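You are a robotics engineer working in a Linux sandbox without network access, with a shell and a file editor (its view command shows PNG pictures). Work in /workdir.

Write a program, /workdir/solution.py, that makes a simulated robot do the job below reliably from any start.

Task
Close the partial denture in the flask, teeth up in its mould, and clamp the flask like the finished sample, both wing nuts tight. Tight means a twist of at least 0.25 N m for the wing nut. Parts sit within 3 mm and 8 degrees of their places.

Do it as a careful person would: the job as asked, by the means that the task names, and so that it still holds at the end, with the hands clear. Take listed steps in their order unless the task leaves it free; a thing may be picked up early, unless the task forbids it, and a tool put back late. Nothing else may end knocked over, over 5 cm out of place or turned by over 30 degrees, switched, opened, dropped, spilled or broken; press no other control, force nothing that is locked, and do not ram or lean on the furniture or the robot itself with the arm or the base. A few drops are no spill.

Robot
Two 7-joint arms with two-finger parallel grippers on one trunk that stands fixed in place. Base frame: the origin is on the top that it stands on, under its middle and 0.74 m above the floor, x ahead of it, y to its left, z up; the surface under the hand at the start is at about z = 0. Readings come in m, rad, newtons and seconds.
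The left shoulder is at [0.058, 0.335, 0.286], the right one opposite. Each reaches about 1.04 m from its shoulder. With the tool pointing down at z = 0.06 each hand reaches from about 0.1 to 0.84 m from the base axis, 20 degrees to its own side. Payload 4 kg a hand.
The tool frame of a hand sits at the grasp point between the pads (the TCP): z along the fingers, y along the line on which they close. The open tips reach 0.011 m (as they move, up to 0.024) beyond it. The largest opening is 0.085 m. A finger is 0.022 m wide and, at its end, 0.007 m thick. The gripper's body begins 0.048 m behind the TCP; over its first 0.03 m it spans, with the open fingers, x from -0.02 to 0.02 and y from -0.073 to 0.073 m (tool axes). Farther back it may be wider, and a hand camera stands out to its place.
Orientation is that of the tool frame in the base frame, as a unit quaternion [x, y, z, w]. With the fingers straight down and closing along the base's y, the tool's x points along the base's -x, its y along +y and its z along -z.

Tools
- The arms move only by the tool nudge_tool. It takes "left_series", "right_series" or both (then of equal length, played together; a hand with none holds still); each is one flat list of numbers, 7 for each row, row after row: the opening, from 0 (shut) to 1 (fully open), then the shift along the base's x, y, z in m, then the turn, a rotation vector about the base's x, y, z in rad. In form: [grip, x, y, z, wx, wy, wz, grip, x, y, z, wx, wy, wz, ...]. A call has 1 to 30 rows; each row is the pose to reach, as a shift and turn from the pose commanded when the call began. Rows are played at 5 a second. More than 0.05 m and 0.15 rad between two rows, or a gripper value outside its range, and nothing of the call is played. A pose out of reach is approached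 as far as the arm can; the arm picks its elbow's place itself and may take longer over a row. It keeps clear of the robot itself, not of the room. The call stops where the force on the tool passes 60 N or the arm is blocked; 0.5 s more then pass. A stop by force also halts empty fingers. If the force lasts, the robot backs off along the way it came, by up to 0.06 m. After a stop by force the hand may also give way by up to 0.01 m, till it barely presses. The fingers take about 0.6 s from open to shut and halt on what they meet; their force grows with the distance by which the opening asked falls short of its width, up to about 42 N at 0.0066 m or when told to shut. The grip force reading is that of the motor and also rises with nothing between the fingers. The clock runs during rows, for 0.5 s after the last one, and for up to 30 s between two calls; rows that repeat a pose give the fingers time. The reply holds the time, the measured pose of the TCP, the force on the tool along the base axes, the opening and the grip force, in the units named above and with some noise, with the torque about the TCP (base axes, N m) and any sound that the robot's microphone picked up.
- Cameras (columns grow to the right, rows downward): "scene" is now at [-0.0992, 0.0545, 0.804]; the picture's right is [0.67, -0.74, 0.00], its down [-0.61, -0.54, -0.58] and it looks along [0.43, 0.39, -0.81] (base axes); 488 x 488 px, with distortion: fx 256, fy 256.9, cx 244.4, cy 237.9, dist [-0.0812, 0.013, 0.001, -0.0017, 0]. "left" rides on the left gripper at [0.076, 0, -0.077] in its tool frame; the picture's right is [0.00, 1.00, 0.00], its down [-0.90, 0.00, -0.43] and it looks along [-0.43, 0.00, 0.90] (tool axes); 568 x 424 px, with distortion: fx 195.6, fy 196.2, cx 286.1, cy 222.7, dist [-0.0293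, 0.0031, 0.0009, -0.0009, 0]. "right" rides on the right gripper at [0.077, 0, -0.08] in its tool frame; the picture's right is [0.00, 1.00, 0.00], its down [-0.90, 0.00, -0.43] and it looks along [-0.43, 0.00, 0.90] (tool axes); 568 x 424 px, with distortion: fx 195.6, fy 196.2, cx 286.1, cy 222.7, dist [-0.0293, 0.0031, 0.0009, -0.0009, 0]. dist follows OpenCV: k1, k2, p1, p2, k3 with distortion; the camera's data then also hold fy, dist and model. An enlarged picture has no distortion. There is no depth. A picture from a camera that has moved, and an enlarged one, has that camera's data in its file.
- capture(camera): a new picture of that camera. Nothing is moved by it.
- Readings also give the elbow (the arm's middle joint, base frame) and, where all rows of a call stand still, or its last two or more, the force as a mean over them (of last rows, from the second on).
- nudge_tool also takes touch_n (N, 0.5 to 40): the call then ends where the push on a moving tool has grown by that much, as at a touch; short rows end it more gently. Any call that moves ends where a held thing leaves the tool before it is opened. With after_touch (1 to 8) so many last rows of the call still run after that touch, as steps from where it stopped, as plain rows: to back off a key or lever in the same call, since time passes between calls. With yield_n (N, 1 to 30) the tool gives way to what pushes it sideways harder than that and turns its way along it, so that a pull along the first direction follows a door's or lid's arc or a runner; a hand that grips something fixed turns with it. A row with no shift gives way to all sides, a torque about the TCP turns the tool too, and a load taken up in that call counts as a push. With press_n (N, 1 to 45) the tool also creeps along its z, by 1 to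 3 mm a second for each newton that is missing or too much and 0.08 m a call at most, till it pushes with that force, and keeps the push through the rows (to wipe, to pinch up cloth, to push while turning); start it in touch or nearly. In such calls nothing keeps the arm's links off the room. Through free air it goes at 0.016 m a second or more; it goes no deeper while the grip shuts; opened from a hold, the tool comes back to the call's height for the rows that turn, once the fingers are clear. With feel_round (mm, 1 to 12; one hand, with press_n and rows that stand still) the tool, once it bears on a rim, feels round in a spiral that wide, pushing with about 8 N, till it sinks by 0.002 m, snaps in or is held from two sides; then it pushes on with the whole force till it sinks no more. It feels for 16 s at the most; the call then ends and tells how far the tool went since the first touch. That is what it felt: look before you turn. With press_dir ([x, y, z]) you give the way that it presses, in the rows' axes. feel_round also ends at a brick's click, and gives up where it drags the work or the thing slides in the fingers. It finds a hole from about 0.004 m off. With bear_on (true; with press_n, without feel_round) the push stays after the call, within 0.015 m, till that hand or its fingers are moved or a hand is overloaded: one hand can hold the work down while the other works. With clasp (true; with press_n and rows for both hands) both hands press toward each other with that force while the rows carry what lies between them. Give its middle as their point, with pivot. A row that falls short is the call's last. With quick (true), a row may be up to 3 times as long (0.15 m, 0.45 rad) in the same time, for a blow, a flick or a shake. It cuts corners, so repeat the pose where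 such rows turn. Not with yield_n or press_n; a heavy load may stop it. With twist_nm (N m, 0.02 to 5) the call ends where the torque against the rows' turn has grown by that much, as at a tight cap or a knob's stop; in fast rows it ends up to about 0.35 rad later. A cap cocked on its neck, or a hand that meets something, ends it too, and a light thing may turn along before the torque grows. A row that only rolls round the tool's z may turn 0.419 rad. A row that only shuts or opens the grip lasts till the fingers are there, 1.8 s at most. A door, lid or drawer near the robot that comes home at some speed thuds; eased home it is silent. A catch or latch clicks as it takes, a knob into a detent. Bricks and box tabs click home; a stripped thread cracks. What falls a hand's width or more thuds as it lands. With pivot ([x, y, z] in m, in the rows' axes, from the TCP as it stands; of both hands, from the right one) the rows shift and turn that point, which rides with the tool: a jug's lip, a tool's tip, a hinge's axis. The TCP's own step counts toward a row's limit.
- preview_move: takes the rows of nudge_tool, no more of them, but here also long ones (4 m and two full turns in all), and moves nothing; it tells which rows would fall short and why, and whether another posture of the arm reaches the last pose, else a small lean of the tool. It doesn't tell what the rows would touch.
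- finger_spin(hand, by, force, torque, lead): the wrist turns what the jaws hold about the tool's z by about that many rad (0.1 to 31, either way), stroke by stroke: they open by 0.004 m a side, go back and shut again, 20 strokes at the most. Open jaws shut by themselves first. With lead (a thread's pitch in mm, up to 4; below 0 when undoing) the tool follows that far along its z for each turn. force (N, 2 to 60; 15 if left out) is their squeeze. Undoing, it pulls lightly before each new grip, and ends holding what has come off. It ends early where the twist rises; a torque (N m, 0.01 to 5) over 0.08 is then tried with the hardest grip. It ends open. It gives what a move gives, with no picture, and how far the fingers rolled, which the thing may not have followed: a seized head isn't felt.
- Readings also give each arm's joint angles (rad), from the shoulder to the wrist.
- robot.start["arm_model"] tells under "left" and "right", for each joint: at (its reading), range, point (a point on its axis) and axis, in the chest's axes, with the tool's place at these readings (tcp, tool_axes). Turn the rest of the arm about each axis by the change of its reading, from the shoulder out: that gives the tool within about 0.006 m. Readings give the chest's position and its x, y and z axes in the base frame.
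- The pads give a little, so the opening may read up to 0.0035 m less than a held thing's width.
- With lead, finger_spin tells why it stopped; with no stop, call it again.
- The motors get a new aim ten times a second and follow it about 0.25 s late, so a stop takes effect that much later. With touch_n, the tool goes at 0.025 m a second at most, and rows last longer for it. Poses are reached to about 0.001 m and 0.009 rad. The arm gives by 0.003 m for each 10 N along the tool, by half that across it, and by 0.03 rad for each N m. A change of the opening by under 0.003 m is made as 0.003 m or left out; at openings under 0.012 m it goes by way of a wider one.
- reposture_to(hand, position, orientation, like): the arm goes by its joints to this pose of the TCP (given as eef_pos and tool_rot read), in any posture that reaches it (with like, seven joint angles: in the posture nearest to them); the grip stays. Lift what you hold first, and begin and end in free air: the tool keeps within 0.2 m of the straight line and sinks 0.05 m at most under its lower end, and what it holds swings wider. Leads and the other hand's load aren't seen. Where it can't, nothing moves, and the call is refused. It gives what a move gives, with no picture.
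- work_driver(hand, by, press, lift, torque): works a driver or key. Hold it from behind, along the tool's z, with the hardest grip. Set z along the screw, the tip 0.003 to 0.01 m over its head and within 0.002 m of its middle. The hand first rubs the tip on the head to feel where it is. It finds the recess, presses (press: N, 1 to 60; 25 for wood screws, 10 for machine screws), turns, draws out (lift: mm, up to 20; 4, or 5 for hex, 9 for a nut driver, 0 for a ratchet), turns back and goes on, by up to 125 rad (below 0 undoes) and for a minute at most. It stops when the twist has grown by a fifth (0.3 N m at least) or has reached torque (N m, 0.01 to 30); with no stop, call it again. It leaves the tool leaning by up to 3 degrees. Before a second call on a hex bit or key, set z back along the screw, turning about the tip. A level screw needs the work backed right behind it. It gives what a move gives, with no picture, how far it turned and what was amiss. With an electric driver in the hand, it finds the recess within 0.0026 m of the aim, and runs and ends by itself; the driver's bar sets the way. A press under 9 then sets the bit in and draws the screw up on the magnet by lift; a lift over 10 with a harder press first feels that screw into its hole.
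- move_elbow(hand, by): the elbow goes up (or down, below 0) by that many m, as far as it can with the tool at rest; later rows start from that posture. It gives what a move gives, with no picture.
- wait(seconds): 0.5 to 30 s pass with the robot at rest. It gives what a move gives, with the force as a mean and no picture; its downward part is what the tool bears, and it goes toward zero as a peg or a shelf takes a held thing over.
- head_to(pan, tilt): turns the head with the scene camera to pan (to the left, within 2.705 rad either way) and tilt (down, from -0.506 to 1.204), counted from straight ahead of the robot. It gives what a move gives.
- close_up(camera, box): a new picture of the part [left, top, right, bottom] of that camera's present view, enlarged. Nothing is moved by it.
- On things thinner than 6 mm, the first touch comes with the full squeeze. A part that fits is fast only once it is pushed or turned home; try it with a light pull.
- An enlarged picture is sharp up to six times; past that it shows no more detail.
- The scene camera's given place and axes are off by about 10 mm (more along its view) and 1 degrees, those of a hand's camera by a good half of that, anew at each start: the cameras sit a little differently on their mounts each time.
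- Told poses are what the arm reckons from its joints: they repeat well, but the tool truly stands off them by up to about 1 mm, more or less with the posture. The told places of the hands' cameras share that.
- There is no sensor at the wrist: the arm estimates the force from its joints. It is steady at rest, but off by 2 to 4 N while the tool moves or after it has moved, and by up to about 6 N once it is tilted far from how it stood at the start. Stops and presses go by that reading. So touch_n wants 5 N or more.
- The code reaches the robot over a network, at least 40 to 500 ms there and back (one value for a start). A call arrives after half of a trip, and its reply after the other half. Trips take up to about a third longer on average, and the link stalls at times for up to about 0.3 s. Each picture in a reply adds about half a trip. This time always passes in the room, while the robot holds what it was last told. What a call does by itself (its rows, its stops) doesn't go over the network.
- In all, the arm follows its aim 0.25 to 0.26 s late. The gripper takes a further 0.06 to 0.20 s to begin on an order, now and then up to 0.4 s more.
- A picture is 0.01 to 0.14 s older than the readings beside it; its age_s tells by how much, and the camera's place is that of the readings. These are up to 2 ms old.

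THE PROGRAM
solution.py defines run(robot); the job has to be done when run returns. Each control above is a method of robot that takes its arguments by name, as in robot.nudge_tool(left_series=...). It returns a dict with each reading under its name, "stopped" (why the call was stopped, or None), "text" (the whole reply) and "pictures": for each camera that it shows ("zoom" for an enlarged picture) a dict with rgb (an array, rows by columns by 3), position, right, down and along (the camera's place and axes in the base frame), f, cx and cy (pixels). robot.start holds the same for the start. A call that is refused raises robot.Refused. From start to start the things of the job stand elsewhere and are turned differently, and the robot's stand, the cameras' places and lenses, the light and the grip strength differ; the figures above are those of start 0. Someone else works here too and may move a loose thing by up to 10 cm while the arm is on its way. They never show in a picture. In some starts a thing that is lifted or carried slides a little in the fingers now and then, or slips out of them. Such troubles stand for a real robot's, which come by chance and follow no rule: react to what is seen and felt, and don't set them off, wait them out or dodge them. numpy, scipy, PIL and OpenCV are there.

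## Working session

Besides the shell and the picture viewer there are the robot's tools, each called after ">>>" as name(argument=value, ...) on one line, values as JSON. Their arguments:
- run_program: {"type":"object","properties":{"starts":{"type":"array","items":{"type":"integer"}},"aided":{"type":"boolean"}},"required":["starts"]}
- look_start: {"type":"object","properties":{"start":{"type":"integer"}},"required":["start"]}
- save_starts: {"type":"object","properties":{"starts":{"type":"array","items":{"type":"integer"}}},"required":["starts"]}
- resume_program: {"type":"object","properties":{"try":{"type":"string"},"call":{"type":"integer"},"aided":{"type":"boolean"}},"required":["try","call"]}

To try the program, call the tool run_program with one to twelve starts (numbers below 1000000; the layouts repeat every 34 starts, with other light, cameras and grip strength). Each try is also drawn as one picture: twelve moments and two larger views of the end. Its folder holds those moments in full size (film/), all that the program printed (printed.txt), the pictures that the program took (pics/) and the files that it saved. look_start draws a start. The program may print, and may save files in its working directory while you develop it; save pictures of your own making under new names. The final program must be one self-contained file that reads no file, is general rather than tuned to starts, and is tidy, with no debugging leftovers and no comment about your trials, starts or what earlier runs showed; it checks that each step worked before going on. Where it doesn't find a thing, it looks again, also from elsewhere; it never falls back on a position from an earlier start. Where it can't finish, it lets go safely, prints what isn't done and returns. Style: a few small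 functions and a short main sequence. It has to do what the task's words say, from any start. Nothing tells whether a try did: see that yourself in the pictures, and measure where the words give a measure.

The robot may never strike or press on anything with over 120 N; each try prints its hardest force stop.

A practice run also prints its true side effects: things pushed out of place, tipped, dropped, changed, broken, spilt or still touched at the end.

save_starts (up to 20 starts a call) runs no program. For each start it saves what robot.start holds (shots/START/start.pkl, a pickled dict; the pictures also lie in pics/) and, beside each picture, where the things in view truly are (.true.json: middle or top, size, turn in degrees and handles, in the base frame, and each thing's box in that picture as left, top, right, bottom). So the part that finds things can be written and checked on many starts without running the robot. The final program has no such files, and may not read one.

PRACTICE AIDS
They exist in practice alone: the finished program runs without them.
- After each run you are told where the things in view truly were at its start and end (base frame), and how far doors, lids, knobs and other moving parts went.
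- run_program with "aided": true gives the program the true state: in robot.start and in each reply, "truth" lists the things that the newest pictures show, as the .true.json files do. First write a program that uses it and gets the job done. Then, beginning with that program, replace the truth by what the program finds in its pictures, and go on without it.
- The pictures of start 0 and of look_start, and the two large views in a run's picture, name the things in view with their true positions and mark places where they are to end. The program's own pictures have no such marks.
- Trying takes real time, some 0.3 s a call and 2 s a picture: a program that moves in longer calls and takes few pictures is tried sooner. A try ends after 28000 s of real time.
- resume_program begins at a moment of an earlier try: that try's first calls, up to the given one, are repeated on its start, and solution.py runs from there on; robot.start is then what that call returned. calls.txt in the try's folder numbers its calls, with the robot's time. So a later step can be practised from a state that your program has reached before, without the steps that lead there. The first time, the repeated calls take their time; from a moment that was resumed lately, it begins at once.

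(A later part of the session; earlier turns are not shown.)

```bash
cd /workdir && cat src/f_job.py
```

```text
# ---------------------------------------------------------------- looking round

STATIONS = np.array((138, 96, 54, 12, -30, -72))
OUTLOOKS = ((0, 0.35, 90), (21, 0.5, -90), (10, 0.45, 0))       # added bearing, radius and twist
TILES = [(x, y, x + 0.5, y + 0.5) for x in (0, 0.25, 0.5) for y in (0, 0.35)]


def look_round(bench, place, radius, outlook):
    """Pictures of the table from all the arms' stations that lie within the radius of a place."""
    views = []
    for arm in bench.arms:
        size = np.tile(arm.robot.start["pictures"][arm.name]["rgb"].shape[1::-1], 2)
        stations = [arm.station(bearing, *outlook[1:]) for bearing in STATIONS + outlook[0]]
        stations = [pose for pose in stations if norm(pose[:2, 3] - place) < radius]
        if stations and norm(stations[0] - arm.pose) > norm(stations[-1] - arm.pose):
            stations.reverse()
        for pose in stations:
            make_way(bench, arm)
            travel(bench, arm, pose)
            if not arm.calibrated:
                arm.calibrate()
            arm.jaws(WIDEST)
            views += [arm.picture(size * tile) for tile in TILES]
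    return views


def find_missing(bench, place, radii):
    """Looks ever farther round a place until all parts are found; returns the carved map."""
    views = []
    for radius, outlook in zip(radii, OUTLOOKS):
        views += look_round(bench, place, radius, outlook)
        heights, before = carve(views), bench.clamp.pose
        missing = [part for part in bench.parts + [bench.sample] if not part.seen]
        identify(views, heights, missing, [part for part in bench.things if part.seen and not part.seated])
        for part in bench.stack[1:]:
            part.pose = bench.clamp.pose @ inv(before) @ part.pose
        if all(part.seen for part in bench.parts):
            return heights
    raise Trouble("not found: " + ", ".join(part.kind.name for part in bench.parts if not part.seen))


def survey(bench):
    """Finds the parts, maps all else that is on the table and decides which arm does the work."""
    for arm in bench.arms:
        if not arm.calibrated:
            make_way(bench, next(other for other in bench.arms if other is not arm))
    heights = find_missing(bench, bench.middle, (0.62, 0.8, 2))
    bench.table, bench.others = obstacles(heights, bench.things)
    choose_worker(bench)


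def turned(pose, angles):
    return [changed(pose, np.array([0, 0, 0, 0, 0, angle])) for angle in angles]


def right_way_round(view, part, cover):
    """Turns a part's pose by half a turn where its two ends fit the picture better so."""
    if part.kind.telltale:
        poses = part.pose, part.pose @ HALF_TURN
        scores = [fit(view, part.kind.telltale, pose, (0.0005,) * 3 + (0.005,) * 3, cover).score for pose in poses]
        part.lead += scores[0] - scores[1]
        if part.lead < 0:
            part.pose, part.lead = poses[1], -part.lead


def locate(bench, arm, part):
    """Finds a part exactly from the hand that hovers over it."""
    view, cover = arm.look(part.points, margin=22), bench.cover(part)
    found = search(view, part.kind.shape, turned(part.pose, np.linspace(-0.24, 0.24, 7)), 0.015, ON_TABLE, cover)
    if found.score < 0.4:
        part.seen = False
        raise Trouble(f"the {part.kind.name} is not where it was")
    part.pose = found.pose
    right_way_round(view, part, cover)


def locate_base(bench, view, base, span):
    """Finds the part that another goes onto; the clamp and all that is in it follow."""
    starts = turned(base.pose, np.linspace(-8, 8, 5) * span)
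    found = search(view, base.kind.shape, starts, span, ON_TABLE, bench.cover(base))
    if found.score < 0.35:
        bench.clamp.seen = False
        raise Trouble(f"the {base.kind.name} is not where it was")
    drift = levelled(found.pose) @ inv(levelled(base.pose))
    for part in bench.stack:
        part.pose = drift @ part.pose


def look_at_seat(arm, part):
    near = norm(part.base.points - part.seat[:3, 3], axis=1) < max(0.05, part.kind.shape.points[:, 0].max() + 0.02)
    return arm.look(np.vstack([part.points, part.base.points[near]]))


# ---------------------------------------------------------------- moving the parts

def pick(bench, part, move):
    arm, grip = move.arm, move.grip
    if not arm.calibrated:
        arm.calibrate()
    arm.opening = min(WIDEST, grip.width + SPARE)
    travel(bench, arm, raised(part.pose @ grip.pose, HOVER))
    expected = part.pose
    locate(bench, arm, part)
    if norm(change(expected, part.pose)[3:]) > 1:
        raise Trouble(f"the {part.kind.name} lies the other way round")
    tool = part.pose @ grip.pose
    arm.move(raised(tool, HOVER - 0.025))
    arm.move(tool, step=0.006, touch_n=9)
    arm.settle(tool)
    arm.jaws(0)
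    if abs(arm.width - grip.width) > 0.004:
        raise Trouble(f"the fingers did not close on the {part.kind.name}")
    arm.load, arm.grip, arm.origin = part, Grip(inv(part.pose) @ arm.pose, arm.width), part.pose
    arm.move(raised(arm.pose, 0.015), step=0.008)


def let_go(arm, rise=0.04):
    """Opens the fingers round what they hold and takes the hand straight up."""
    part, arm.load = arm.load, None
    arm.jaws(arm.grip.width + SPARE + 0.004)
    arm.move(raised(arm.pose, rise))
    return part


def set_down(bench, arm, pose):
    travel(bench, arm, raised(pose @ arm.grip.pose, 0.012))
    arm.sink(0.0135, touch=6)
    arm.load.pose = pose
    let_go(arm)


def locate_held(bench, view, arm, span):
    """Finds how a part sits in the fingers; it may have slid or swung in them."""
    part, tool = arm.load, view.tool
    slides = product((0, -0.12, 0.12, -0.25, 0.25), (0, 0.002, 0.004, 0.006)) if span > 0.005 else [(0, 0)]
    starts = [tool @ frame((0, 0, 0.012 + slide), (0, swing, 0)) @ frame((0, 0, -0.012)) @ inv(arm.grip.pose)
              for swing, slide in slides]
    found = search(view, part.kind.shape, starts, span, (0.003, 0.0005, 0.0003, 0.01, 0.04, 0.02), bench.cover(part),
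                   axes=tool[:3, :3])
    if found.score < 0.35:
        raise Trouble(f"the {part.kind.name} does not sit in the fingers as it should")
    part.pose, arm.grip = found.pose, Grip(inv(found.pose) @ tool, arm.grip.width)


def line_up(bench, arm, turn, span):
    """Looks at the held part and its seat in one picture; returns the tool's pose with the part seated."""
    part = arm.load
    part.pose = arm.pose @ inv(arm.grip.pose)
    view = look_at_seat(arm, part)
    locate_held(bench, view, arm, span)
    locate_base(bench, view, part.base, 1.5 * span)
    return part.seat @ turn @ arm.grip.pose


def put_in_place(bench, arm, goal):
    """Carries the held part over its seat and lowers it by sight until it bears on it."""
    part, hover = arm.load, arm.load.kind.hover
    turn = inv(part.seat) @ goal
    travel(bench, arm, raised(goal @ arm.grip.pose, 0.112 - goal[2, 3]))
    tool = line_up(bench, arm, turn, 0.008)
    arm.move(raised(tool, arm.pose[2, 3] - tool[2, 3]))
    arm.move(raised(tool, hover), step=0.006, touch_n=10)
    for _ in range(4):
        arm.settle(raised(tool, hover))
        tool = line_up(bench, arm, turn, 0.002)
        arm.settle(raised(tool, hover))
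        for touch in (6, 12):
            arm.sink(arm.pose[2, 3] - tool[2, 3] + 0.003, touch)
            if arm.pose[2, 3] - tool[2, 3] < 0.3 * hover:
                part.pose = arm.pose @ inv(arm.grip.pose)
                return
        arm.move(raised(arm.pose, tool[2, 3] + hover - arm.pose[2, 3]))
    raise Trouble(f"the {part.kind.name} does not go into its place")


def check_seated(bench, arm, part):
    view, cover = look_at_seat(arm, part), bench.cover(part)
    locate_base(bench, view, part.base, 0.003)
    found = search(view, part.kind.shape, [part.pose], 0.004, (0.003, 0.003, 0.002, 0.04, 0.04, 0.05), cover)
    part.pose, part.seen = found.pose, found.score > 0.35
    right_way_round(view, part, cover)
    seat = min(seats(part), key=lambda seat: abs(change(seat, part.pose)[5]))
    allowed = (0.0025, 0.0025, 0.003, 0.07, 0.07, np.inf if part.kind is NUT else 0.1)
    if not part.seen or (np.abs(change(seat, part.pose)) > allowed).any():
        raise Trouble(f"the {part.kind.name} does not sit right")
    part.pose, part.seated = levelled(part.pose, seat[2, 3]), True


def bring_on(bench, part):
    """Makes one move with a part: to its seat if it can, else to where that will be possible."""
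    move = next_move(bench, part)
    pick(bench, part, move)
    if move.rest:
        set_down(bench, move.arm, move.goal)
        part.pose, part.rest = move.result, move.rest
    else:
        put_in_place(bench, move.arm, move.goal)
        let_go(move.arm, 0.004 if part.kind is NUT else 0.03)
        check_seated(bench, move.arm, part)
        part.slack = THREAD


# ---------------------------------------------------------------- the nuts

PITCH = 0.00125 / (2 * np.pi)   # per radian
THREAD = 12 * np.pi             # from where the thread takes a nut down to the bar
ROUND_WINGS = 0.054
TIGHT = 0.5


def take_nut(bench, arm, nut, ahead=0.0):
    """Shuts the fingers on the hub of a nut on its stud, turned ahead of its wings by the given angle."""
    def tool():
        return nut.pose @ grip_for(nut.rest, nut.rest.holds[0]).pose

    def upright(twist):
        radius, bearing, height, _, _ = arm.polar(down(tool()[:3, 3], 0))
        return arm.pose_at(radius, bearing, height, twist, 0)

    def wings(near):
        return near + wrap(2 * (arm.polar(tool())[3] - ahead - near)) / 2

    if arm.opening != ROUND_WINGS:
        arm.jaws(ROUND_WINGS)
    if norm(arm.pose[:2, 3] - nut.pose[:2, 3]) > 0.01:
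        travel(bench, arm, raised(upright(wings(0.7)), 0.03))
    else:
        arm.roll(wings(0.7) - arm.twist)
    watch_nut(bench, arm, nut)
    goal = upright(wings(arm.twist))
    if arm.pose[2, 3] > goal[2, 3] + 0.008:
        arm.move(raised(goal, arm.pose[2, 3] - goal[2, 3]))
        arm.move(goal, step=0.006, touch_n=10)
    arm.settle(goal)
    arm.jaws(0)
    if abs(arm.width - 0.017) > 0.003:
        raise Trouble("the fingers did not close on the nut's hub")


def watch_nut(bench, arm, nut):
    """Looks how far a nut has really turned, and where its stud is now."""
    view = look_at_seat(arm, nut)
    locate_base(bench, view, nut.base, 0.004)
    found = search(view, NUT.shape, turned(nut.pose, np.linspace(-0.6, 0.6, 9)), 0.002,
                   (0.001, 0.001, 0.001, 0.01, 0.01, 0.2), bench.cover(nut))
    if found.score < 0.3:
        raise Trouble("a nut is not to be seen on its stud")
    nut.slack += wrap(heading(found.pose) - heading(nut.pose))
    nut.pose = flat(*found.pose[:2, 3], heading(found.pose), nut.base.pose[2, 3] + 0.01 + PITCH * max(0, nut.slack))


def turn_nut(arm, nut, angle, **options):
    """Screws the gripped nut down by an angle; returns the twist that the hand then feels."""
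    before = arm.twist
    arm.roll(-angle, -PITCH * angle, **options)
    angle = before - arm.twist
    nut.pose, nut.slack = nut.pose @ flat(0, 0, -angle, -PITCH * angle * (nut.slack > 0)), nut.slack - angle
    return arm.read("ft_torque")[2]


def run_down(bench, nut):
    """One stroke that takes a free nut nearer to the bar."""
    arm = bench.worker
    take_nut(bench, arm, nut)
    if turn_nut(arm, nut, min(np.pi, arm.twist + 1.7, nut.slack - 0.5), twist_nm=0.6) > TIGHT:
        nut.slack = 0.0
    arm.jaws(ROUND_WINGS)


def tighten(bench):
    """One short stroke on the nut that is behind, so that the bar comes down level."""
    arm = bench.worker
    nut = max((nut for nut in bench.nuts if not nut.tight), key=lambda nut: nut.slack)
    take_nut(bench, arm, nut, ahead=0.38)
    twists = []
    while len(twists) < 3 and not nut.tight:
        twists.append(turn_nut(arm, nut, 0.24, rest=2))
        nut.tight = len(twists) > 1 and np.mean(twists[-2:]) > TIGHT
    arm.jaws(ROUND_WINGS)


# ---------------------------------------------------------------- the job

def free_hands(bench):
    """Puts back what a hand still holds, and takes the hands up off the work."""
    for arm in bench.arms:
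        if arm.load:
            set_down(bench, arm, arm.origin)
        elif arm.pose[2, 3] < 0.16:
            arm.jaws(max(arm.opening, arm.width + SPARE))
            arm.play(between(arm.pose, raised(arm.pose, 0.05), 0.02, 1))


def repeat(bench, step, until, tries=6):
    """Repeats a step until its aim is met; after a trouble it frees the hands and looks for lost parts."""
    troubles = 0
    for _ in range(40):
        try:
            if troubles:
                free_hands(bench)
            lost = [part for part in bench.parts if not part.seen]
            if lost and bench.worker:
                bench.clamp.kind = stack(len(bench.stack) - 1)
                find_missing(bench, lost[0].pose[:2, 3], (0.3, 0.62, 2))
                bench.clamp.kind = stack(0)
            if until():
                return
            step()
        except (Trouble, bench.worker.robot.Refused if bench.worker else Trouble) as trouble:
            troubles += 1
            print("Trouble:", trouble)
            if troubles == tries:
                raise
    raise Trouble("the work does not get on")


def do_job(bench):
    clamp = bench.clamp
    repeat(bench, lambda: survey(bench), lambda: bench.worker, tries=3)
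    repeat(bench, lambda: bring_on(bench, clamp), lambda: can_work(bench.room([clamp]), bench.worker, clamp.pose))
    for part in bench.flask:
        repeat(bench, lambda: bring_on(bench, part), lambda: part.seated)
    for nut in bench.nuts:
        repeat(bench, lambda: bring_on(bench, nut), lambda: nut.seated)
        repeat(bench, lambda: run_down(bench, nut), lambda: nut.slack < 0.8)
    repeat(bench, lambda: tighten(bench), lambda: all(nut.tight for nut in bench.nuts))


def run(robot):
    bench = Bench(robot)
    try:
        do_job(bench)
        print("The denture is closed in the flask, and both wing nuts are tight.")
    except (Trouble, robot.Refused) as trouble:
        undone = [f"the {part.kind.name} is not in its place" for part in bench.parts[1:] if not part.seated]
        print(f"Stopped, as {trouble}. Not done:", "; ".join(undone or ["the wing nuts are not both tight"]))
    free_hands(bench)
```

```bash
cd /workdir && cat src/d_scene.py; cat src/b_vision.py
```

```text
# ---------------------------------------------------------------- the parts

@dataclass(eq=False)
class Rest:
    """A way in which a part may lie on the table, and the holds that the fingers can then take.

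    A hold gives, in mm and degrees: x, y and heading of the tool, the width between the fingers and the
    height of their tips. The first hold is the one with which the part is set up or put in its place.
    """
    holds: list
    warmth: float = None        # log of red over blue about its middle, less that of the table
    pose: np.ndarray = field(default_factory=frame)

    @property
    def upright(self):
        return self.pose[2, 2] > 0.9


@dataclass(eq=False)
class Kind:
    name: str
    shape: Shape
    rests: list
    seat: float = 0.0           # the height of its foot over that of the part that it goes onto
    hover: float = 0.0          # how high over its seat it is lined up
    telltale: Shape = None      # the edges that tell one end from the other


@cache
def stack(count):
    by_stud = Rest([(x, 0, 90, 8, 58) for x in (-58, 58)], None if count else 0.1)
    return Kind("clamp", Shape(stack_faces(count), 1.3), [by_stud])


def by_sides(tip, warmth):
    return [Rest([(0, 0, 0, 56, tip), (0, 0, 90, 78, tip)], warmth)]


STUDS = (-0.058, 0.058)
NUT_ON_SIDE = Rest([(0, -9.5, 90, 40, 2), (0, -5.5, 90, 40, 2), (0, 1.5, 0, 18, 2)], 0.17,
                   frame((0, 0.0105, 0.0085), (np.pi / 2, 0, 0)))
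DENTURE_SHAPE = Shape(denture_faces(), 0.5)
SAMPLE = Kind("finished sample", Shape(stack_faces(7), 1.3), [Rest([], 0.66)])
LOWER = Kind("lower flask half", Shape(lower_faces(), 0.9), by_sides(7, 0.58), 0.012, 0.008, Shape(mould_faces(), 0.5))
DENTURE = Kind("denture", DENTURE_SHAPE, [Rest([(6, 0, 0, 10, 8), (0, 0, 90, 36, 2)], 0.48)], 0.0183, 0.009,
               DENTURE_SHAPE)
RING = Kind("flask ring", Shape(ring_faces(), 0.9), by_sides(6, 0.15), 0.022, 0.014)
LID = Kind("flask lid", Shape(lid_faces(), 0.7), by_sides(7, 1.28), 0.018, 0.01)
BAR = Kind("pressure bar", Shape(bar_faces(), 0.8), [Rest([(0, 0, 0, 22, 2)], 0.33)], 0.067, 0.034)
NUT = Kind("wing nut", Shape(nut_faces(), 0.5), [Rest([(0, 0, 0, 17, 5)], 0.25), NUT_ON_SIDE], 0.0175, 0.015)
ON_TABLE = (0.01, 0.01, 0.0002, 0.002, 0.002, 0.2)


@dataclass(eq=False)
class Part:
    kind: Kind
    base: "Part" = None         # the part that it goes onto
    offset: float = 0.0         # where along that part
    pose: np.ndarray = None
    rest: Rest = None
    seen: bool = False          # whether it is believed to be at that pose
    lead: float = 0.0           # how much better that pose has fitted than the one half a turn round
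    seated: bool = False
    slack: float = 0.0          # of a nut on its stud: the angle still to turn until it meets the bar
    tight: bool = False

    @property
    def points(self):
        return apply(self.pose, self.kind.shape.points)

    @property
    def mesh(self):
        return apply(self.pose, self.kind.shape.triangles)

    @property
    def seat(self):
        return self.base.pose @ frame((self.offset, 0, self.kind.seat))


# ---------------------------------------------------------------- the map of the table

CELL, CORNER, CELLS = 0.003, np.array([-0.6, -1.2]), (540, 800)
LEVELS = (0.005, 0.012, 0.02, 0.03, 0.045, 0.06, 0.08, 0.1, 0.12, 0.15, 0.17)
UNSEEN = 0.18
POSTS = (((0, 0), 1.0), ((0.06, 0.33), 0.35), ((0.06, -0.33), 0.35))


def cells(points):
    index = np.clip(np.round((points[..., :2] - CORNER) / CELL).astype(int), 0, np.array(CELLS) - 1)
    return index[..., 0], index[..., 1]


def grown(grid, by):
    size = 2 * round(by / CELL) + 1
    return cv2.dilate(grid, cv2.getStructuringElement(cv2.MORPH_ELLIPSE, (size, size)))


def painted(mesh, grid=None, corner=CORNER):
    """A grid that holds the height of these triangles over each cell."""
    grid = np.zeros(CELLS, np.float32) if grid is None else grid
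    for triangle in mesh[np.argsort(mesh[:, :, 2].max(1))]:
        corners = np.round((triangle[:, 1::-1] - corner[::-1]) / CELL * 16).astype(np.int32)
        cv2.fillConvexPoly(grid, corners, float(triangle[:, 2].max()), shift=4)
    return grid


def bare_table(view):
    """Which pixels show the bare table (smooth, and of the blue that most of it has), and its warmth."""
    red, green, blue = np.log(view.image + 4).transpose(2, 0, 1)
    tint = np.dstack([blue - red, green - (red + blue) / 2, blue])
    bluish = (tint[..., 0] > 0.2) & (np.abs(tint[..., 1]) < 0.08) & (blue > 4)
    if bluish.mean() < 0.02:
        return np.zeros(blue.shape, np.uint8), 0.0
    usual = np.median(tint[bluish], axis=0)
    off = cv2.GaussianBlur(tint, (0, 0), 1) - usual
    smooth = cv2.morphologyEx(blue, cv2.MORPH_GRADIENT, np.ones((3, 3))) < 0.1
    bare = smooth & (np.abs(off[..., 0]) < 0.14) & (np.abs(off[..., 1]) < 0.04) & (off[..., 2] > -0.6)
    _, patches = cv2.connectedComponents(cv2.morphologyEx(bare.astype(np.uint8), cv2.MORPH_OPEN, np.ones((7, 7))))
    bright = np.bincount(patches.ravel(), off[..., 2].ravel() + 0.3) > 0
    return (bright[patches] & (patches > 0)).astype(np.uint8), -usual[0]


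def carve(views):
    """For each cell, the lowest height through which some view shows the bare table."""
    heights = np.full(CELLS, UNSEEN, np.float32)
    i, j = np.ogrid[:CELLS[0], :CELLS[1]]
    for view in views:
        view.bare, view.warmth = bare_table(view)
        lens = np.array([[view.f, 0, view.centre[0]], [0, view.f, view.centre[1]], [0, 0, 1]]) @ inv(view.camera)[:3]
        for z in LEVELS:
            m = lens @ np.array([[0, CELL, CORNER[0]], [CELL, 0, CORNER[1]], [0, 0, z], [0, 0, 1]])
            free = cv2.warpPerspective(view.bare, m, CELLS[::-1], flags=cv2.INTER_NEAREST | cv2.WARP_INVERSE_MAP)
            heights[(free > 0) & (m[2, 0] * j + m[2, 1] * i + m[2, 2] > 0) & (heights > z)] = z
    return np.where(heights > LEVELS[0], heights, 0)


def post_gap(points):
    """How near these points come to the robot's mast and to the columns of its arms."""
    return min(np.where(points[..., 2] < top, norm(points[..., :2] - place, axis=-1), 1).min() for place, top in POSTS) - 0.046


def obstacles(heights, parts):
    """From the carved map: the table's top, and safe heights for all that is on it except these parts."""
    table = np.zeros(CELLS, np.uint8)
    cv2.fillConvexPoly(table, cv2.convexHull(cv2.findNonZero((heights == 0).astype(np.uint8))), 1)
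    known = grown((painted(np.concatenate([part.mesh for part in parts])) > 0).astype(np.uint8), 0.015) > 0
    posts = np.zeros(CELLS, np.uint8)
    posts[cells(np.array([place for place, _ in POSTS]))] = 1
    posts = grown(posts, 0.06) > 0
    result = np.minimum(0.7 * (CELL * cv2.distanceTransform(1 - table, cv2.DIST_L2, 5) - 0.05), UNSEEN).clip(0)
    count, labels = cv2.connectedComponents(((heights > 0) & (grown(1 - table, 0.021) == 0)).astype(np.uint8))
    for blob in (labels == label for label in range(1, count)):
        if blob.sum() > 12 and known[blob].mean() < 0.6:
            unknown = heights * (blob & ~known & ~posts)
            if not posts[blob].any():   # it may be wider at the top than at the foot
                unknown = grown((unknown > 0) * unknown.max(), 0.15 * unknown.max())
            result = np.maximum(result, unknown)
    return grown(1 - table, 0.03) == 0, result


# ---------------------------------------------------------------- finding the parts

@cache
def stencils(kind, rest):
    """For each heading, a filter that answers to the part's outline with bare table round it."""
    result = []
    for yaw in np.radians(np.arange(0, 180 if rest.upright else 360, 10)):
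        mesh = apply(flat(0, 0, yaw) @ rest.pose, kind.shape.triangles)
        half = round(np.abs(mesh[..., :2]).max() / CELL) + 6
        height = painted(mesh, np.zeros((2 * half + 1,) * 2, np.float32), np.full(2, -half * CELL))
        core, whole = height > 0.15 * height.max(), binary_fill_holes(height).astype(np.uint8)
        rim = grown(whole, 0.012) - grown(whole, 0.006)
        result.append((yaw, (core / core.sum() - rim / rim.sum()).astype(np.float32)))
    return result


def likely_places(occupied, wanted, kind, rest):
    """Where the map shows something with the outline of such a part, and how clearly."""
    yaws, filters = zip(*stencils(kind, rest))
    answers = np.array([cv2.filter2D(occupied, -1, f) for f in filters])
    best = answers.max(0) * wanted
    for _ in range(8):
        i, j = np.unravel_index(best.argmax(), CELLS)
        if best[i, j] > 0.4:
            yield flat(*(CORNER + CELL * np.array([i, j])), yaws[answers[:, i, j].argmax()]), best[i, j]
        cv2.circle(best, (int(j), int(i)), 8, 0, -1)


def clearness(view, place, radius):
    """How good a view is of this place: near, steep, and with bare table to be seen round it."""
    if not view.shows(view.pixels(place), 15):
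        return 0
    pixels = view.pixels(np.c_[circle(radius) + place[:2], np.zeros(20)])
    bare = view.bare[tuple(pixels[view.shows(pixels)].round().astype(int).T[::-1])].sum() / 20
    return bare ** 2 * view.camera[2, 3] / norm(view.camera[:3, 3] - place) ** 2


def warmth(view, kind, pose):
    a, b = 0.55 * kind.shape.points.max(0)[:2]
    height = 0.012 if kind.name == "clamp" else 0.7 * kind.shape.points[:, 2].max()
    middle = np.array([(x * a, y * b, height) for x, y in product(np.linspace(-1, 1, 7), repeat=2)])
    red, _, blue = np.log(sample(view.image, view.pixels(apply(pose, middle))[None])[0] + 4).T
    return np.mean(red - blue) - view.warmth


def examine(views, kind, rest, place):
    """Fits a part to the clearest views of a place; the score is for its edges and its colour."""
    radius = norm(kind.shape.points[:, :2], axis=1).max()
    clear = np.array([clearness(view, place[:3, 3], radius + 0.008) for view in views])
    views = [views[i] for i in np.argsort(-clear)[:2] if clear[i] >= 0.3 * clear.max()]
    turns = np.radians((-8, 0, 8) if radius > 0.03 else range(-40, 41, 10))
    starts = [place @ flat(0, 0, turn + flip) @ rest.pose for turn in turns for flip in (0, np.pi)]
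    fits = [search(view, kind.shape, starts, 0.007, (0.01, 0.01, 0.0001, 0.0005, 0.0005, 0.2), keep=2) for view in views]
    off = 0 if rest.warmth is None else min(abs(warmth(v, kind, f.pose) - rest.warmth) for v, f in zip(views, fits))
    return Fit(max(fits, key=lambda f: f.score).pose, np.mean([f.score for f in fits]) - 0.6 * max(0, off - 0.15))


def area(kind, pose):
    """The cells on and closely round a part."""
    grid = np.zeros(CELLS, np.uint8)
    i, j = cells(apply(pose, kind.shape.points))
    cv2.fillConvexPoly(grid, cv2.convexHull(np.c_[j, i].astype(np.int32)), 1)
    return grown(grid, 0.003) > 0


def identify(views, heights, missing, known):
    """Gives each missing part the place that fits it best among those that no other part has."""
    occupied, free = (heights > 0).astype(np.float32), np.ones(CELLS, bool)
    for part in known:
        free &= ~area(part.kind, part.pose)
    found = [(outline + f.score, kind, rest, f.pose)
             for kind in {part.kind for part in missing} for rest in kind.rests
             for place, outline in likely_places(occupied, free, kind, rest)
             for f in [examine(views, kind, rest, place)] if f.score > 0.4 and outline + f.score > 1.27]
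    for _, kind, rest, pose in sorted(found, key=lambda entry: -entry[0]):
        part = next((part for part in missing if part.kind is kind and not part.seen), None)
        if part and free[area(kind, pose)].mean() > 0.7:
            part.pose, part.rest, part.seen, part.lead = levelled(pose @ inv(rest.pose)) @ rest.pose, rest, True, 0.0
            free &= ~area(kind, pose)


# ---------------------------------------------------------------- fitting shapes to pictures

class View:
    """An enlarged picture of a hand camera, with the pose and the opening of its hand."""

    def __init__(self, arm, picture):
        self.arm, self.tool, self.width = arm, arm.pose, arm.width
        self.f, self.centre = picture["f"], np.array([picture["cx"], picture["cy"]])
        axes = Rot.from_matrix(np.c_[picture["right"], picture["down"], picture["along"]])
        self.mount = inv(self.tool) @ frame(picture["position"], axes.as_rotvec())
        self.rgb, self.size = picture["rgb"], np.array(picture["rgb"].shape[1::-1])

    @property
    @lru_cache(maxsize=6)
    def image(self):
        return cv2.GaussianBlur(self.rgb.astype(np.float32), (0, 0), 0.8)

    @property
    def camera(self):
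        return self.tool @ changed(self.mount, self.arm.mount_error)

    def pixels(self, points):
        seen = apply(inv(self.camera), points)
        return self.centre + self.f * seen[..., :2] / np.maximum(seen[..., 2:], 1e-3)

    def shows(self, pixels, border=0):
        return ((pixels >= border) & (pixels <= self.size - 1 - border)).all(-1)

    def fingers(self):
        return apply(self.tool, finger_triangles(self.width))


def sample(image, pixels):
    return cv2.remap(image, pixels.astype(np.float32), None, cv2.INTER_LINEAR, borderMode=cv2.BORDER_REPLICATE)


def hidden(eye, points, mesh):
    """Which of the points the triangles hide from the eye."""
    a, b, c = (mesh - eye).transpose(1, 0, 2)
    normal = np.cross(b - a, c - a)
    offset = (normal * a).sum(1)
    a, b, c, normal, offset = (v[offset < 0] for v in (a, b, c, normal, offset))
    rays = unit(points - eye)
    i, j = np.nonzero((rays @ np.cross(a, b).T <= 0) & (rays @ np.cross(b, c).T <= 0) & (rays @ np.cross(c, a).T <= 0))
    result = np.zeros(len(points), bool)
    result[i[offset[j] / (rays[i] * normal[j]).sum(1) < norm(points[i] - eye, axis=1) - 0.0012]] = True
    return result


def visible_edges(view, shape, pose, cover=(), most=1200):
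    """Indices of the shape's edge points that should show as edges in the view."""
    eye = view.camera[:3, 3]
    sight = unit(apply(inv(pose), eye) - shape.points)
    left, right = (sight * shape.left).sum(1) > 0, (sight * shape.right).sum(1) > 0
    across = np.abs((sight * shape.tangents).sum(1)) < 0.95
    index = np.nonzero(((left != right) | (shape.sharp & left)) & across)[0]
    index = index[view.shows(view.pixels(apply(pose, shape.points[index])), 4)]
    index = index[::len(index) // most + 1]
    mesh = np.concatenate([apply(pose, shape.triangles), view.fingers(), *cover])
    return index[~hidden(eye, apply(pose, shape.points[index]), mesh)]


def edge_normals(view, points, tangents):
    pixels = view.pixels(points)
    return pixels, unit(view.pixels(points + 1e-4 * tangents) - pixels)[:, ::-1] * (1, -1)


def match_edges(view, points, tangents, reach):
    """Looks across each edge point for an edge in the picture: its normal, pixel and weight."""
    pixels, normals = edge_normals(view, points, tangents)
    spread = max(0.9, reach * view.f / np.median(norm(points - view.camera[:3, 3], axis=1)))
    step = max(0.5, spread / 8)
    offsets = np.arange(-int(2.5 * spread / step) - 2, int(2.5 * spread / step) + 3) * step
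    lines = pixels[:, None] + normals[:, None] * offsets[:, None]
    profile = sum(sample(view.image, lines + k * normals[:, None, ::-1] * (1, -1)) for k in (-1.5, 0, 1.5)) / 3
    slope = norm(profile[:, 2:] - profile[:, :-2], axis=2) / (2 * step * np.sqrt(profile[:, 1:-1].mean(2) / 100 + 0.2))
    a, b, c = slope[:, :-2], slope[:, 1:-1], slope[:, 2:]
    at = offsets[2:-2] + step * np.clip(0.5 * (a - c) / np.minimum(a - 2 * b + c, -1e-6), -0.5, 0.5)
    weight = ((b >= a) & (b > c)) * b ** 2 / (b ** 2 + 36) * np.exp(-0.5 * (at / spread) ** 2)
    best = np.arange(len(points)), weight.argmax(1)
    return normals, pixels + normals * at[best][:, None], weight[best]


def misfit(view, points, normals, targets):
    """How far the points lie off their matched edges (m), and the direction in which that grows."""
    camera = view.camera
    rays = np.c_[(targets - view.centre) / view.f, np.ones(len(targets))]
    across = unit(np.c_[normals, -(normals * rays[:, :2]).sum(1)]) @ camera[:3, :3].T
    return ((points - camera[:3, 3]) * across).sum(1), across


@dataclass
class Fit:
    pose: np.ndarray
    score: float


def fit(view, shape, start, leeway, cover=(), axes=np.eye(3)):
    """Refines a pose; leeway is how far it may be off in shift and turn along the given axes."""
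    prior = np.kron(np.eye(2), axes.T) / np.array(leeway)[:, None]
    pose = start
    for turn, reach in enumerate((1.5, 1, 0.7, 0.5, 0.35, 0.25, 0.2)):
        if turn % 3 == 0:
            index = visible_edges(view, shape, pose, cover)
        if len(index) < 25:
            return Fit(start, 0.0)
        points = apply(pose, shape.points[index])
        normals, targets, weights = match_edges(view, points, shape.tangents[index] @ pose[:3, :3].T, reach / 1000)
        off, across = misfit(view, points, normals, targets)
        trust = np.sqrt(weights * 100 / len(index)) / max(0.0002, reach / 2000)
        rows = np.vstack([np.c_[across, np.cross(points - pose[:3, 3], across)] * trust[:, None], prior])
        pose = changed(pose, np.linalg.lstsq(rows, np.r_[-off * trust, prior @ change(pose, start)], rcond=None)[0])
    return Fit(pose, weights.mean())


def edge_field(view, blur):
    """The picture's edges as vectors of twice their angle, smoothed over so many pixels."""
    image = cv2.GaussianBlur(view.image, (0, 0), max(0.3, blur / 2))
    gx, gy = (cv2.Sobel(image, cv2.CV_32F, *order) / 8 for order in ((1, 0), (0, 1)))
    xx, yy, xy = (gx * gx).sum(2), (gy * gy).sum(2), (gx * gy).sum(2)
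    floor = (image.mean(2) / 100 + 0.2) * 30 / (1 + blur / 2) ** 2
    return cv2.GaussianBlur(np.dstack([xx - yy, 2 * xy]) / (xx + yy + floor)[..., None], (0, 0), max(0.5, blur / 2))


def agreement(view, edges, points, tangents, shifts):
    """For each shift of the edge points, how well they agree with the picture's edge field."""
    _, n = edge_normals(view, points, tangents)
    doubled = np.c_[n[:, 0] ** 2 - n[:, 1] ** 2, 2 * n[:, 0] * n[:, 1]]
    return (sample(edges, view.pixels(points + shifts[:, None])) * doubled).sum(2).mean(1)


def level_shifts(span, step):
    line = np.arange(-round(span / step), round(span / step) + 1) * step
    return np.array([(x, y, 0) for x in line for y in line])


def search(view, shape, starts, span, leeway, cover=(), keep=3, axes=np.eye(3)):
    """The best fit near any of the starts, each of which may be off by span on the level."""
    step = max(0.0008, span / 9)
    edges = edge_field(view, step * view.f / norm(starts[0][:3, 3] - view.camera[:3, 3]))
    shifts, found = level_shifts(span, step), []
    for start in starts:
        index = visible_edges(view, shape, start, cover, most=260)
        if len(index) >= 15:
            scores = agreement(view, edges, apply(start, shape.points[index]),
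                               shape.tangents[index] @ start[:3, :3].T, shifts)
            found.append(Fit(shifted(start, shifts[scores.argmax()]), scores.max()))
    found.sort(key=lambda f: -f.score)
    fits = [fit(view, shape, f.pose, leeway, cover, axes) for f in found[:keep]]
    return max(fits, key=lambda f: f.score, default=Fit(starts[0], 0.0))


def find_mount(arm, views):
    """Works out how the camera truly sits on the hand, from pictures of the finger pads."""
    pads = [(view, apply(view.tool, points), tangents @ view.tool[:3, :3].T)
            for view in views for points, tangents in [pad_edges(view.width)]]
    view, points, tangents = pads[0]
    arm.mount_error, edges = np.zeros(6), edge_field(view, 5)
    shifts = np.array([level_shifts(0.021, 0.001) + (0, 0, z) for z in np.arange(-9, 10) * 0.003])
    scores = [agreement(view, edges, points, tangents, -layer @ view.tool[:3, :3].T) for layer in shifts]
    arm.mount_error[:3] = shifts.reshape(-1, 3)[np.argmax(scores)]
    for reach in (1, 1, 0.7, 0.5, 0.4, 0.3, 0.2, 0.2, 0.15, 0.15):
        rows, gaps, found = [25 * np.eye(6)[3:]], [-25 * arm.mount_error[3:]], []
        for view, points, tangents in pads:
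            normals, targets, weights = match_edges(view, points, tangents, reach / 1000)
            off, across = misfit(view, points, normals, targets)
            trust = 1000 * np.sqrt(weights / np.hypot(1, off / 0.0001))
            axes, lever = view.tool[:3, :3], points - view.camera[:3, 3]
            rows.append(trust[:, None] * np.c_[across @ axes, np.cross(lever, across) @ axes])
            gaps.append(off * trust)
            found.append(weights.mean())
        arm.mount_error += np.linalg.lstsq(np.vstack(rows), np.concatenate(gaps), rcond=None)[0]
    return np.mean(found)
```

```bash
cd /workdir && cat dev/tail.py; cat dev/t7.py; cat dev/t8.py; cat dev/truth.py; cat dev/ed.py; head -30 dev/layouts.txt
```

```text
# ======== development log
import pickle,time,traceback,gzip,os
np.set_printoptions(precision=1,suppress=True,linewidth=200)
LOG=open('log.txt','w'); ST=dict(t=0,truth=[],n=0,calls=0,prev=0,t0=time.time())
def log(*a): print(f"{ST['t']:6.1f}",*a,file=LOG,flush=True)
def ps(T):
    e=Rot.from_matrix(T[:3,:3]).as_euler('ZYX',degrees=True); return f"[{T[0,3]*1e3:.1f} {T[1,3]*1e3:.1f} {T[2,3]*1e3:.1f} | {e[0]:.1f} {e[1]:.1f} {e[2]:.1f}]"
class Spy:
    def __init__(s,r): s.r=r; s.start=r.start; s.Refused=r.Refused
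    def __getattr__(s,n):
        def f(**k):
            try: r=getattr(s.r,n)(**k)
            except s.r.Refused as e: log('REFUSED',n,e); raise
            ST['t']=r.get('t',ST['t']); ST['calls']+=1
            if r.get('truth'): ST['truth']=r['truth']
            if 'left the tool' in r['text']: log('LOST',[(t['name'][-8:],t['centre'],t['tilt']) for t in r.get('truth',[]) if any(n in t['name'] for n in ('flask','nut','bar','dent'))])
            txt=[x for x in r['text'].split('\n') if x and not x.startswith(('t:','left_','right_','chest','head','left joints','right joints'))]
            if n=='preview_move':
                ST['prev']+=1
                if 'every row is in reach' not in r['text']: log('    preview:',r['text'][:260].replace('\n',' '))
            elif n!='close_up' and txt and 'as much as was asked' not in str(txt): log('    reply',n,str(txt)[:300])
            return r
        return f
NAMES={}
def shape_name(sh):
    for k in (LOWER,DENTURE,RING,LID,BAR,NUT,SAMPLE):
        if k.shape is sh: return k.name
    return 'mould' if sh is LOWER.telltale else 'clamp'
def vs_truth(sh,T):
    n=shape_name(sh); P=apply(T,(sh.points.min(0)+sh.points.max(0))/2); c=[t for t in ST['truth'] if n in t['name']]
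    if not c: return ''
    t=min(c,key=lambda t:norm(P-t['centre'])); return f"err {(P-t['centre'])*1e3} yaw {(np.degrees(np.arctan2(T[1,0],T[0,0]))-t['yaw']+90)%360-90:.0f} tilt {t['tilt']}"
_search=search
def search(view,shape,starts,span,leeway,cover=(),keep=3,axes=np.eye(3)):
    f=_search(view,shape,starts,span,leeway,cover,keep,axes)
    if keep==3:
        if not hasattr(view,'n'): ST['n']+=1; view.n=ST['n']; view.im=np.clip(view.image,0,255).astype(np.uint8)[:,:,::-1].copy(); view.k=0
        col=((0,255,0),(0,0,255),(255,255,0))[view.k%3]; view.k+=1
        for q in view.pixels(apply(f.pose,shape.points[visible_edges(view,shape,f.pose,cover,500)])): cv2.circle(view.im,tuple(np.round(q*8).astype(int)),4,col,-1,cv2.LINE_AA,3)
        cv2.imwrite(f'o{view.n:03d}.jpg',view.im); log(f'  o{view.n:03d}',shape_name(shape)[-8:],f'{f.score:.2f}',ps(f.pose),vs_truth(shape,f.pose))
    return f
def wrapfn(name,after=None,before=None):
    g=globals(); f=g[name]
    def w(*a,**k):
        if before: before(*a,**k)
        r=f(*a,**k)
        if after: after(r,*a,**k)
        return r
    g[name]=w
def a_move(m,b,p):
    q=m.arm.polar(p.pose@m.grip.pose); e=m.arm.polar(m.goal@m.grip.pose)
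    log('MOVE',p.kind.name,m.arm.name,'seat' if not m.rest else 'relay' if m.rest is p.rest else 'setup',f'w{m.grip.width*1e3:.0f} r{q[0]:.2f} tw{np.degrees(q[3]):.0f} lean{np.degrees(q[4]):.0f} -> r{e[0]:.2f} tw{np.degrees(e[3]):.0f}',ps(m.goal),f"(real {time.time()-ST['t0']:.0f}s, previews {ST['prev']})")
wrapfn('next_move',a_move)
def a_ident(r,views,H,missing,known):
    log('IDENT',len(views),'views')
    for p in missing: log('   ',p.kind.name,*((ps(p.pose),vs_truth(p.kind.shape,p.pose)) if p.seen else ['MISSING']))
    ST['id']=ST.get('id',0)+1; cv2.imwrite(f"carve{ST['id']}.png",cv2.applyColorMap((np.sqrt(H/.2)*255).astype(np.uint8),cv2.COLORMAP_TURBO)[::-1,::-1])
    pickle.dump([dict(im=cv2.imencode('.jpg',v.rgb,[1,97])[1],raw=1,camera=v.camera,tool=v.tool,f=v.f,centre=v.centre,width=v.width) for v in views],open(f"views{ST['id']}.pkl",'wb'))
wrapfn('identify',a_ident)
wrapfn('find_mount',lambda r,a,v:log('MOUNT',a.name,round(r,2),a.mount_error*1e3))
wrapfn('choose_worker',lambda r,b:(log('WORKER',b.worker.name),pickle.dump((b.others,b.table),open('map.pkl','wb'))))
wrapfn('right_way_round',lambda r,v,p,c:p.kind.telltale and log('     lead',p.kind.name[-7:],round(p.lead,2),vs_truth(p.kind.shape,p.pose)))
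wrapfn('travel',lambda r,b,a,g:log('  at',a.name,ps(a.pose),np.degrees(a.read('joint angles')).round(),'elbow',round(a.read('elbow')[2],2)))
wrapfn('turn_nut',lambda r,a,n,x,**k:log(f'  turn {np.degrees(x):.0f} slack {np.degrees(n.slack):.0f} T {r} F',a.read('wrist_force'),'w',a.width,'tw',round(np.degrees(a.twist))))
wrapfn('pick',lambda r,b,p,m:log('  picked w',m.arm.grip.width))
_sink=Arm.sink
def sink(s,d,*a,**k):
    z=s.pose[2,3]; r=_sink(s,d,*a,**k); log(f'  sank {(z-s.pose[2,3])*1e3:.1f} of {d*1e3:.1f}',r,s.read('wrist_force')); return r
Arm.sink=sink
_print=print
def print(*a,**k):
    _print(*a,**k)
    if 'file' not in k: log('PRINT',*a)
def registry(spy):
    reg={'robot':spy}
    for k in (LOWER,DENTURE,RING,LID,BAR,NUT,SAMPLE,stack(0)):
        reg[k.name]=k
        for i,r in enumerate(k.rests): reg[k.name+str(i)]=r
    return reg
CLS={c.__name__:c for c in (Bench,Arm,Part,Grip)}
def freeze(o,ids,memo):
    if id(o) in ids: return ('@reg',ids[id(o)])
    if type(o) in CLS.values():
        if id(o) not in memo:
            memo[id(o)]=None; memo[id(o)]=(type(o).__name__,{k:freeze(v,ids,memo) for k,v in vars(o).items() if k!='readings'})
        return ('@obj',id(o))
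    if isinstance(o,list): return [freeze(v,ids,memo) for v in o]
    return o
def save_state(b,*a):
    spy=b.arms[0].robot; memo={}; root=freeze(b,{id(v):k for k,v in registry(spy).items()},memo)
    if not os.path.exists('start.pkl'): pickle.dump(dict(spy.start),open('start.pkl','wb'))
    rd=[{k:v for k,v in x.readings.items() if k not in('pictures','truth')} for x in b.arms]
    with gzip.open(f"state{ST['calls']}.pkl",'wb',1) as f: pickle.dump((root,memo,rd,ST['n']),f)
    log('STATE',ST['calls'])
def load_state(spy,folder,call):
    root,memo,rd,ST['n']=pickle.load(gzip.open(f'{folder}/state{call}.pkl')); reg=registry(spy); objs={k:object.__new__(CLS[v[0]]) for k,v in memo.items()}
    def thaw(o):
        if isinstance(o,tuple) and o and isinstance(o[0],str) and o[0][0]=='@': return reg[o[1]] if o[0]=='@reg' else objs[o[1]]
        return [thaw(v) for v in o] if isinstance(o,list) else o
    for k,v in memo.items(): vars(objs[k]).update({n:thaw(x) for n,x in v[1].items()})
    b=thaw(root); spy.start=pickle.load(open(f'{folder}/start.pkl','rb')); ST['calls']=call
    for x,r in zip(b.arms,rd): x.readings=r
    return b
for n in ('bring_on','run_down','tighten'): wrapfn(n,before=save_state)
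_run=run
def run(robot):
    spy=Spy(robot)
    if robot.start.get('t',1)>0:
        folder,call=open('/workdir/dev/resume.txt').read().split(); b=load_state(spy,'/workdir/runs/'+folder,int(call))
        globals()['Bench']=lambda r:b
    try: _run(spy)
    except Exception: log(traceback.format_exc()); raise
    finally: log('END real',round(time.time()-ST['t0']),'calls',ST['calls'],'previews',ST['prev'])
# offline planning on the true layouts, without previews
exec(open('/workdir/dev/sv.py').read()); exec(open('/workdir/dev/truth.py').read())
for f in ('c_arm','d_scene','e_plan'): exec(open(f'/workdir/src/{f}.py').read())
import time,types
make_way=lambda *a:None; L=layouts(); Arm.reaches=lambda s,*p:True
def setup(k,robot=None):
    robot=robot or types.SimpleNamespace(start=pickle.load(open(f'/workdir/shots/{k}/start.pkl','rb'))); b=Bench(robot); fam=1 if k in(8,9,13,17) else 2 if k in (20,23,27,30) else 0
    ref={0:5,1:9,2:20}[fam]; S=[t for t in L[k] if t['name']=='finished sample']; sh=np.zeros(3)
    if fam==0: t0=[t for t in L[k] if 'shirt' in t['name']]; sh=(S[0]['centre']-(.104,.52,.049)) if S else t0[0]['centre']-(.352,-.105,.031); sh[2]=0
    H,table=pickle.load(open(f'/workdir/dev/map{fam}.pkl','rb')); roll=lambda A:np.roll(A,tuple(np.round(sh[:2]/CELL).astype(int)),(0,1)); b.others,b.table=roll(H),roll(table)
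    for t in L[k]:
        n=SHORT.get(t['name'])
        if n:
            p=next(p for p in b.parts if n in p.kind.name and not p.seen); p.rest=p.kind.rests[n=='nut']; p.pose=flat(*t['centre'][:2],np.radians(t['yaw']))@p.rest.pose; p.seen=True
    t=S[0] if S else dict(centre=np.array((.104,.52,0))+sh,yaw=105); b.sample.pose=flat(*t['centre'][:2],np.radians(t['yaw'])); b.sample.seen=True
    return b
if __name__=='__main__':
  if sys.argv[1]=='maps':
    for fam,k in enumerate((0,13,20)):
        A=load(k); V=[]
        for h in ('left','right'):
            a=FakeArm(h); PV=[View(a.at(p),p) for p in A if p['tag'][0]=='finger' and p['hand']==h][:2]
            if PV: find_mount(a,PV); V+=[View(a.at(p),p) for p in A if p['tag'][0]=='station' and p['hand']==h]
        H=carve(V); parts=[Part(k) for k in (stack(0),SAMPLE,LOWER,RING,LID,BAR,DENTURE,NUT,NUT)]; identify(V,H,parts,[]); table,O=obstacles(H,parts); pickle.dump((O,table),open(f'dev/map{fam}.pkl','wb'))
    sys.exit()
  for k in map(int,sys.argv[1:]):
    b=setup(k); t=time.time(); choose_worker(b); out=[]
    for p in b.parts:
        for i in range(4):
            if p.seated or (p is b.clamp and can_work(b.room([p]),b.worker,p.pose)): break
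            try: m=next_move(b,p)
            except Trouble as e: out.append(p.kind.name[-4:]+' FAIL'); p.seated=True; p.pose=p.seat if p.base else p.pose; break
            if m.rest is None: p.pose=m.goal; p.seated=True
            else:
                if m.rest is p.rest: q=m.arm.polar(p.pose@m.grip.pose); out.append(f"{p.kind.name[-4:]}:{m.arm.name[0]} w{m.grip.width*1e3:.0f} l{np.degrees(q[4]):.0f} t{np.degrees(q[3]):.0f} d{norm(m.goal[:2,3]-p.pose[:2,3])*100:.0f}")
                p.pose,p.rest=m.result,m.rest
    print(k,b.worker.name[0],round(time.time()-t),'; '.join(out),flush=True)
import pickle,glob
exec(''.join(open(f).read() for f in sorted(glob.glob('/workdir/src/[a-e]_*.py'))))
exec(open('/workdir/dev/x_rep.py').read().split('def run')[0])
np.set_printoptions(precision=0,suppress=True,linewidth=200)
class R: start=pickle.load(open('shots/0/start.pkl','rb'))
a=Arm(R,'left'); M=R.start['arm_model']['left']; at=np.array(M['at']); P=np.array(M['point'])+(0,0,.2858); A=np.array(M['axis'])
T0=np.eye(4); T0[:3,:3]=np.array(M['tool_axes']).T; T0[:3,3]=np.array(M['tcp'])+(0,0,.2858)
def fk(q):
    T=np.eye(4); ps=[];ax=[]
    for i in range(7):
        ps.append(apply(T,P[i])); ax.append(T[:3,:3]@A[i]); T=T@frame(P[i],A[i]*(q[i]-at[i]))@frame(-P[i])
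    T=T@T0; ps=np.array(ps); ax=np.array(ax)
    return T,np.r_[np.cross(ax,T[:3,3]-ps).T,ax.T],ps[3]
def track(q,poses):
    for p in poses:
        for _ in range(6):
            T,J,e=fk(q); d=change(T,p); q=q+J.T@np.linalg.solve(J@J.T+1e-4*np.eye(6),d*.6)
    return q,e
def pose(x,y,z,yaw,pit): return frame((x/1e3,y/1e3,z/1e3),Rot.from_euler('ZYX',[yaw,pit,180],degrees=True).as_rotvec())@HALF_TURN@HALF_TURN
r=np.radians
for k0,k1,q0 in (((.5,r(38),.12,r(-107),0),(.29,r(0),.12,r(-62),r(70)),(-44,41,-8,93,7,47,102)),):
    k0=np.array(k0);k1=np.array(k1)
    # bearing of the release from its TCP
    from scipy.optimize import brentq
    k1[1]=brentq(lambda b:np.arctan2(*(a.pose_at(k1[0],b,*k1[2:])[:2,3]-a.column)[::-1])-np.arctan2(.6656-.33,.434-.06),0,2)
    line=sweep(a,[k0,k1]); q=r(q0)
    for p in line[::2]:
        T=a.pose_at(*p); q,e=track(q,between(fk(q)[0],T,.01,.03)); print(np.degrees(nominal(a,T)),np.degrees(q),round(e[2],2))
import time; path=[a.pose_at(*p) for p in line]; t=time.time(); F=a.foresee(r(q0),path); print(time.time()-t,len(path),np.degrees(F[-1,:7]),F[-1,7]*1e3,np.degrees(a.wrist_angles(path[4])))
import re,ast,numpy as np
def layouts():
    L={}
    for line in open('/workdir/dev/layouts.txt'):
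        if line.startswith('---'): k=int(line.split()[1]); L[k]=[]; continue
        m=re.match(r'\s+(.*?) (\[.*?\]) (\[.*?\]) (\S+) (\S+) (\[.*?\])',line)
        L[k].append(dict(name=m[1],centre=np.array(eval(m[2])),size=eval(m[3]),yaw=float(m[4]),tilt=float(m[5])))
    return L
SHORT={'flask clamp':'clamp','lower flask half':'lower','partial denture':'denture','flask ring':'ring','flask lid':'lid','pressure bar':'bar','wing nut':'nut'}
def sub(p,*pairs):
    p='/workdir/src/'+p if '/' not in p else p
    s=open(p).read()
    for a,b in zip(pairs[::2],pairs[1::2]):
        assert s.count(a)==1,(p,a,s.count(a)); s=s.replace(a,b)
    open(p,'w').write(s)
def fn(p,name,new):
    """replace a top-level def/class (or method, if new is indented) by name"""
    import re
    p='/workdir/src/'+p if '/' not in p else p
    s=open(p).read(); ind=re.match(' *',new.lstrip('\n')).group() if new.strip() else ''
    m=re.search(r'^(?:%s@.*\n)*%s(?:def|class) %s\b.*\n(?:(?:%s .*)?\n)*'%(ind,ind,name,ind),s,re.M); assert m,name
    tail=m.group()[len(m.group().rstrip('\n')):]
    open(p,'w').write(s[:m.start()]+(new.strip('\n')+tail if new.strip() else '')+s[m.end():])
--- 0 [0.4658, 0.5909, 0.2773] [0.3745, 0.0357, 0.3065] [0.731, 0.948]
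    flask clamp [0.429, 0.599, 0.047] [0.148, 0.08, 0.094] 1.0 0 [0.0, 0.094] 
    lower flask half [0.467, 0.446, 0.016] [0.078, 0.056, 0.032] 173.0 0 [0.0, 0.032] 
    partial denture [0.223, 0.511, 0.008] [0.036, 0.015, 0.015] -144.0 0 [0.0, 0.015] 
    flask ring [0.246, 0.714, 0.012] [0.078, 0.056, 0.024] -63.0 0 [0.0, 0.024] 
    flask lid [0.338, 0.425, 0.008] [0.078, 0.056, 0.015] 58.0 0 [0.0, 0.015] 
    pressure bar [0.211, 0.355, 0.005] [0.142, 0.022, 0.01] 92.0 0 [0.0, 0.01] 
    wing nut [0.254, 0.597, 0.009] [0.04, 0.017, 0.021] 69.0 90 [0.0, 0.017] 
    wing nut [0.353, 0.73, 0.009] [0.04, 0.017, 0.021] 139.0 90 [0.0, 0.017] 
    folded yellow t-shirt [0.352, -0.105, 0.031] [0.189, 0.229, 0.021] 91.0 0 [0.018, 0.043] 
    folded yellow t-shirt [0.349, -0.109, 0.01] [0.189, 0.229, 0.021] 89.0 0 [-0.002, 0.022] 
    finished sample [0.104, 0.52, 0.049] [0.156, 0.08, 0.098] 105.0 0 [0.0, 0.098] 
--- 1 [0.4837, 0.5471, 0.2803] [0.3763, 0.005, 0.3539] [0.625, 1.059]
    flask clamp [0.52, 0.403, 0.047] [0.148, 0.08, 0.094] -89.0 0 [0.0, 0.094] 
    lower flask half [0.456, 0.187, 0.016] [0.078, 0.056, 0.032] -72.0 0 [0.0, 0.032] 
    partial denture [0.413, 0.732, 0.008] [0.036, 0.015, 0.015] 143.0 0 [0.0, 0.015] 
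    flask ring [0.329, 0.524, 0.012] [0.078, 0.056, 0.024] -170.0 0 [0.0, 0.024] 
    flask lid [0.185, 0.286, 0.008] [0.078, 0.056, 0.015] -74.0 0 [0.0, 0.015] 
    pressure bar [0.295, 0.35, 0.005] [0.142, 0.022, 0.01] 117.0 0 [0.0, 0.01] 
    wing nut [0.397, 0.364, 0.009] [0.04, 0.017, 0.021] 63.0 90 [0.0, 0.017] 
    wing nut [0.449, 0.65, 0.009] [0.04, 0.017, 0.021] 21.0 90 [0.0, 0.017] 
    folded yellow t-shirt [0.402, -0.155, 0.031] [0.189, 0.229, 0.021] 91.0 0 [0.018, 0.043] 
    folded yellow t-shirt [0.399, -0.159, 0.01] [0.189, 0.229, 0.021] 89.0 0 [-0.002, 0.022] 
    finished sample [0.154, 0.47, 0.049] [0.156, 0.08, 0.098] 105.0 0 [0.0, 0.098] 
--- 2 [0.4716, 0.5085, 0.2908] [0.4522, 0.0839, 0.25] [0.415, 1.037]
    flask clamp [0.449, 0.626, 0.047] [0.148, 0.08, 0.094] 101.0 0 [0.0, 0.094] 
    lower flask half [0.482, 0.28, 0.016] [0.078, 0.056, 0.032] -41.0 0 [0.0, 0.032] 
    partial denture [0.247, 0.594, 0.008] [0.036, 0.015, 0.015] 112.0 0 [0.0, 0.015] 
    flask ring [0.383, 0.404, 0.012] [0.078, 0.056, 0.024] -125.0 0 [0.0, 0.024] 
    flask lid [0.356, 0.295, 0.008] [0.078, 0.056, 0.015] -29.0 0 [0.0, 0.015] 
```

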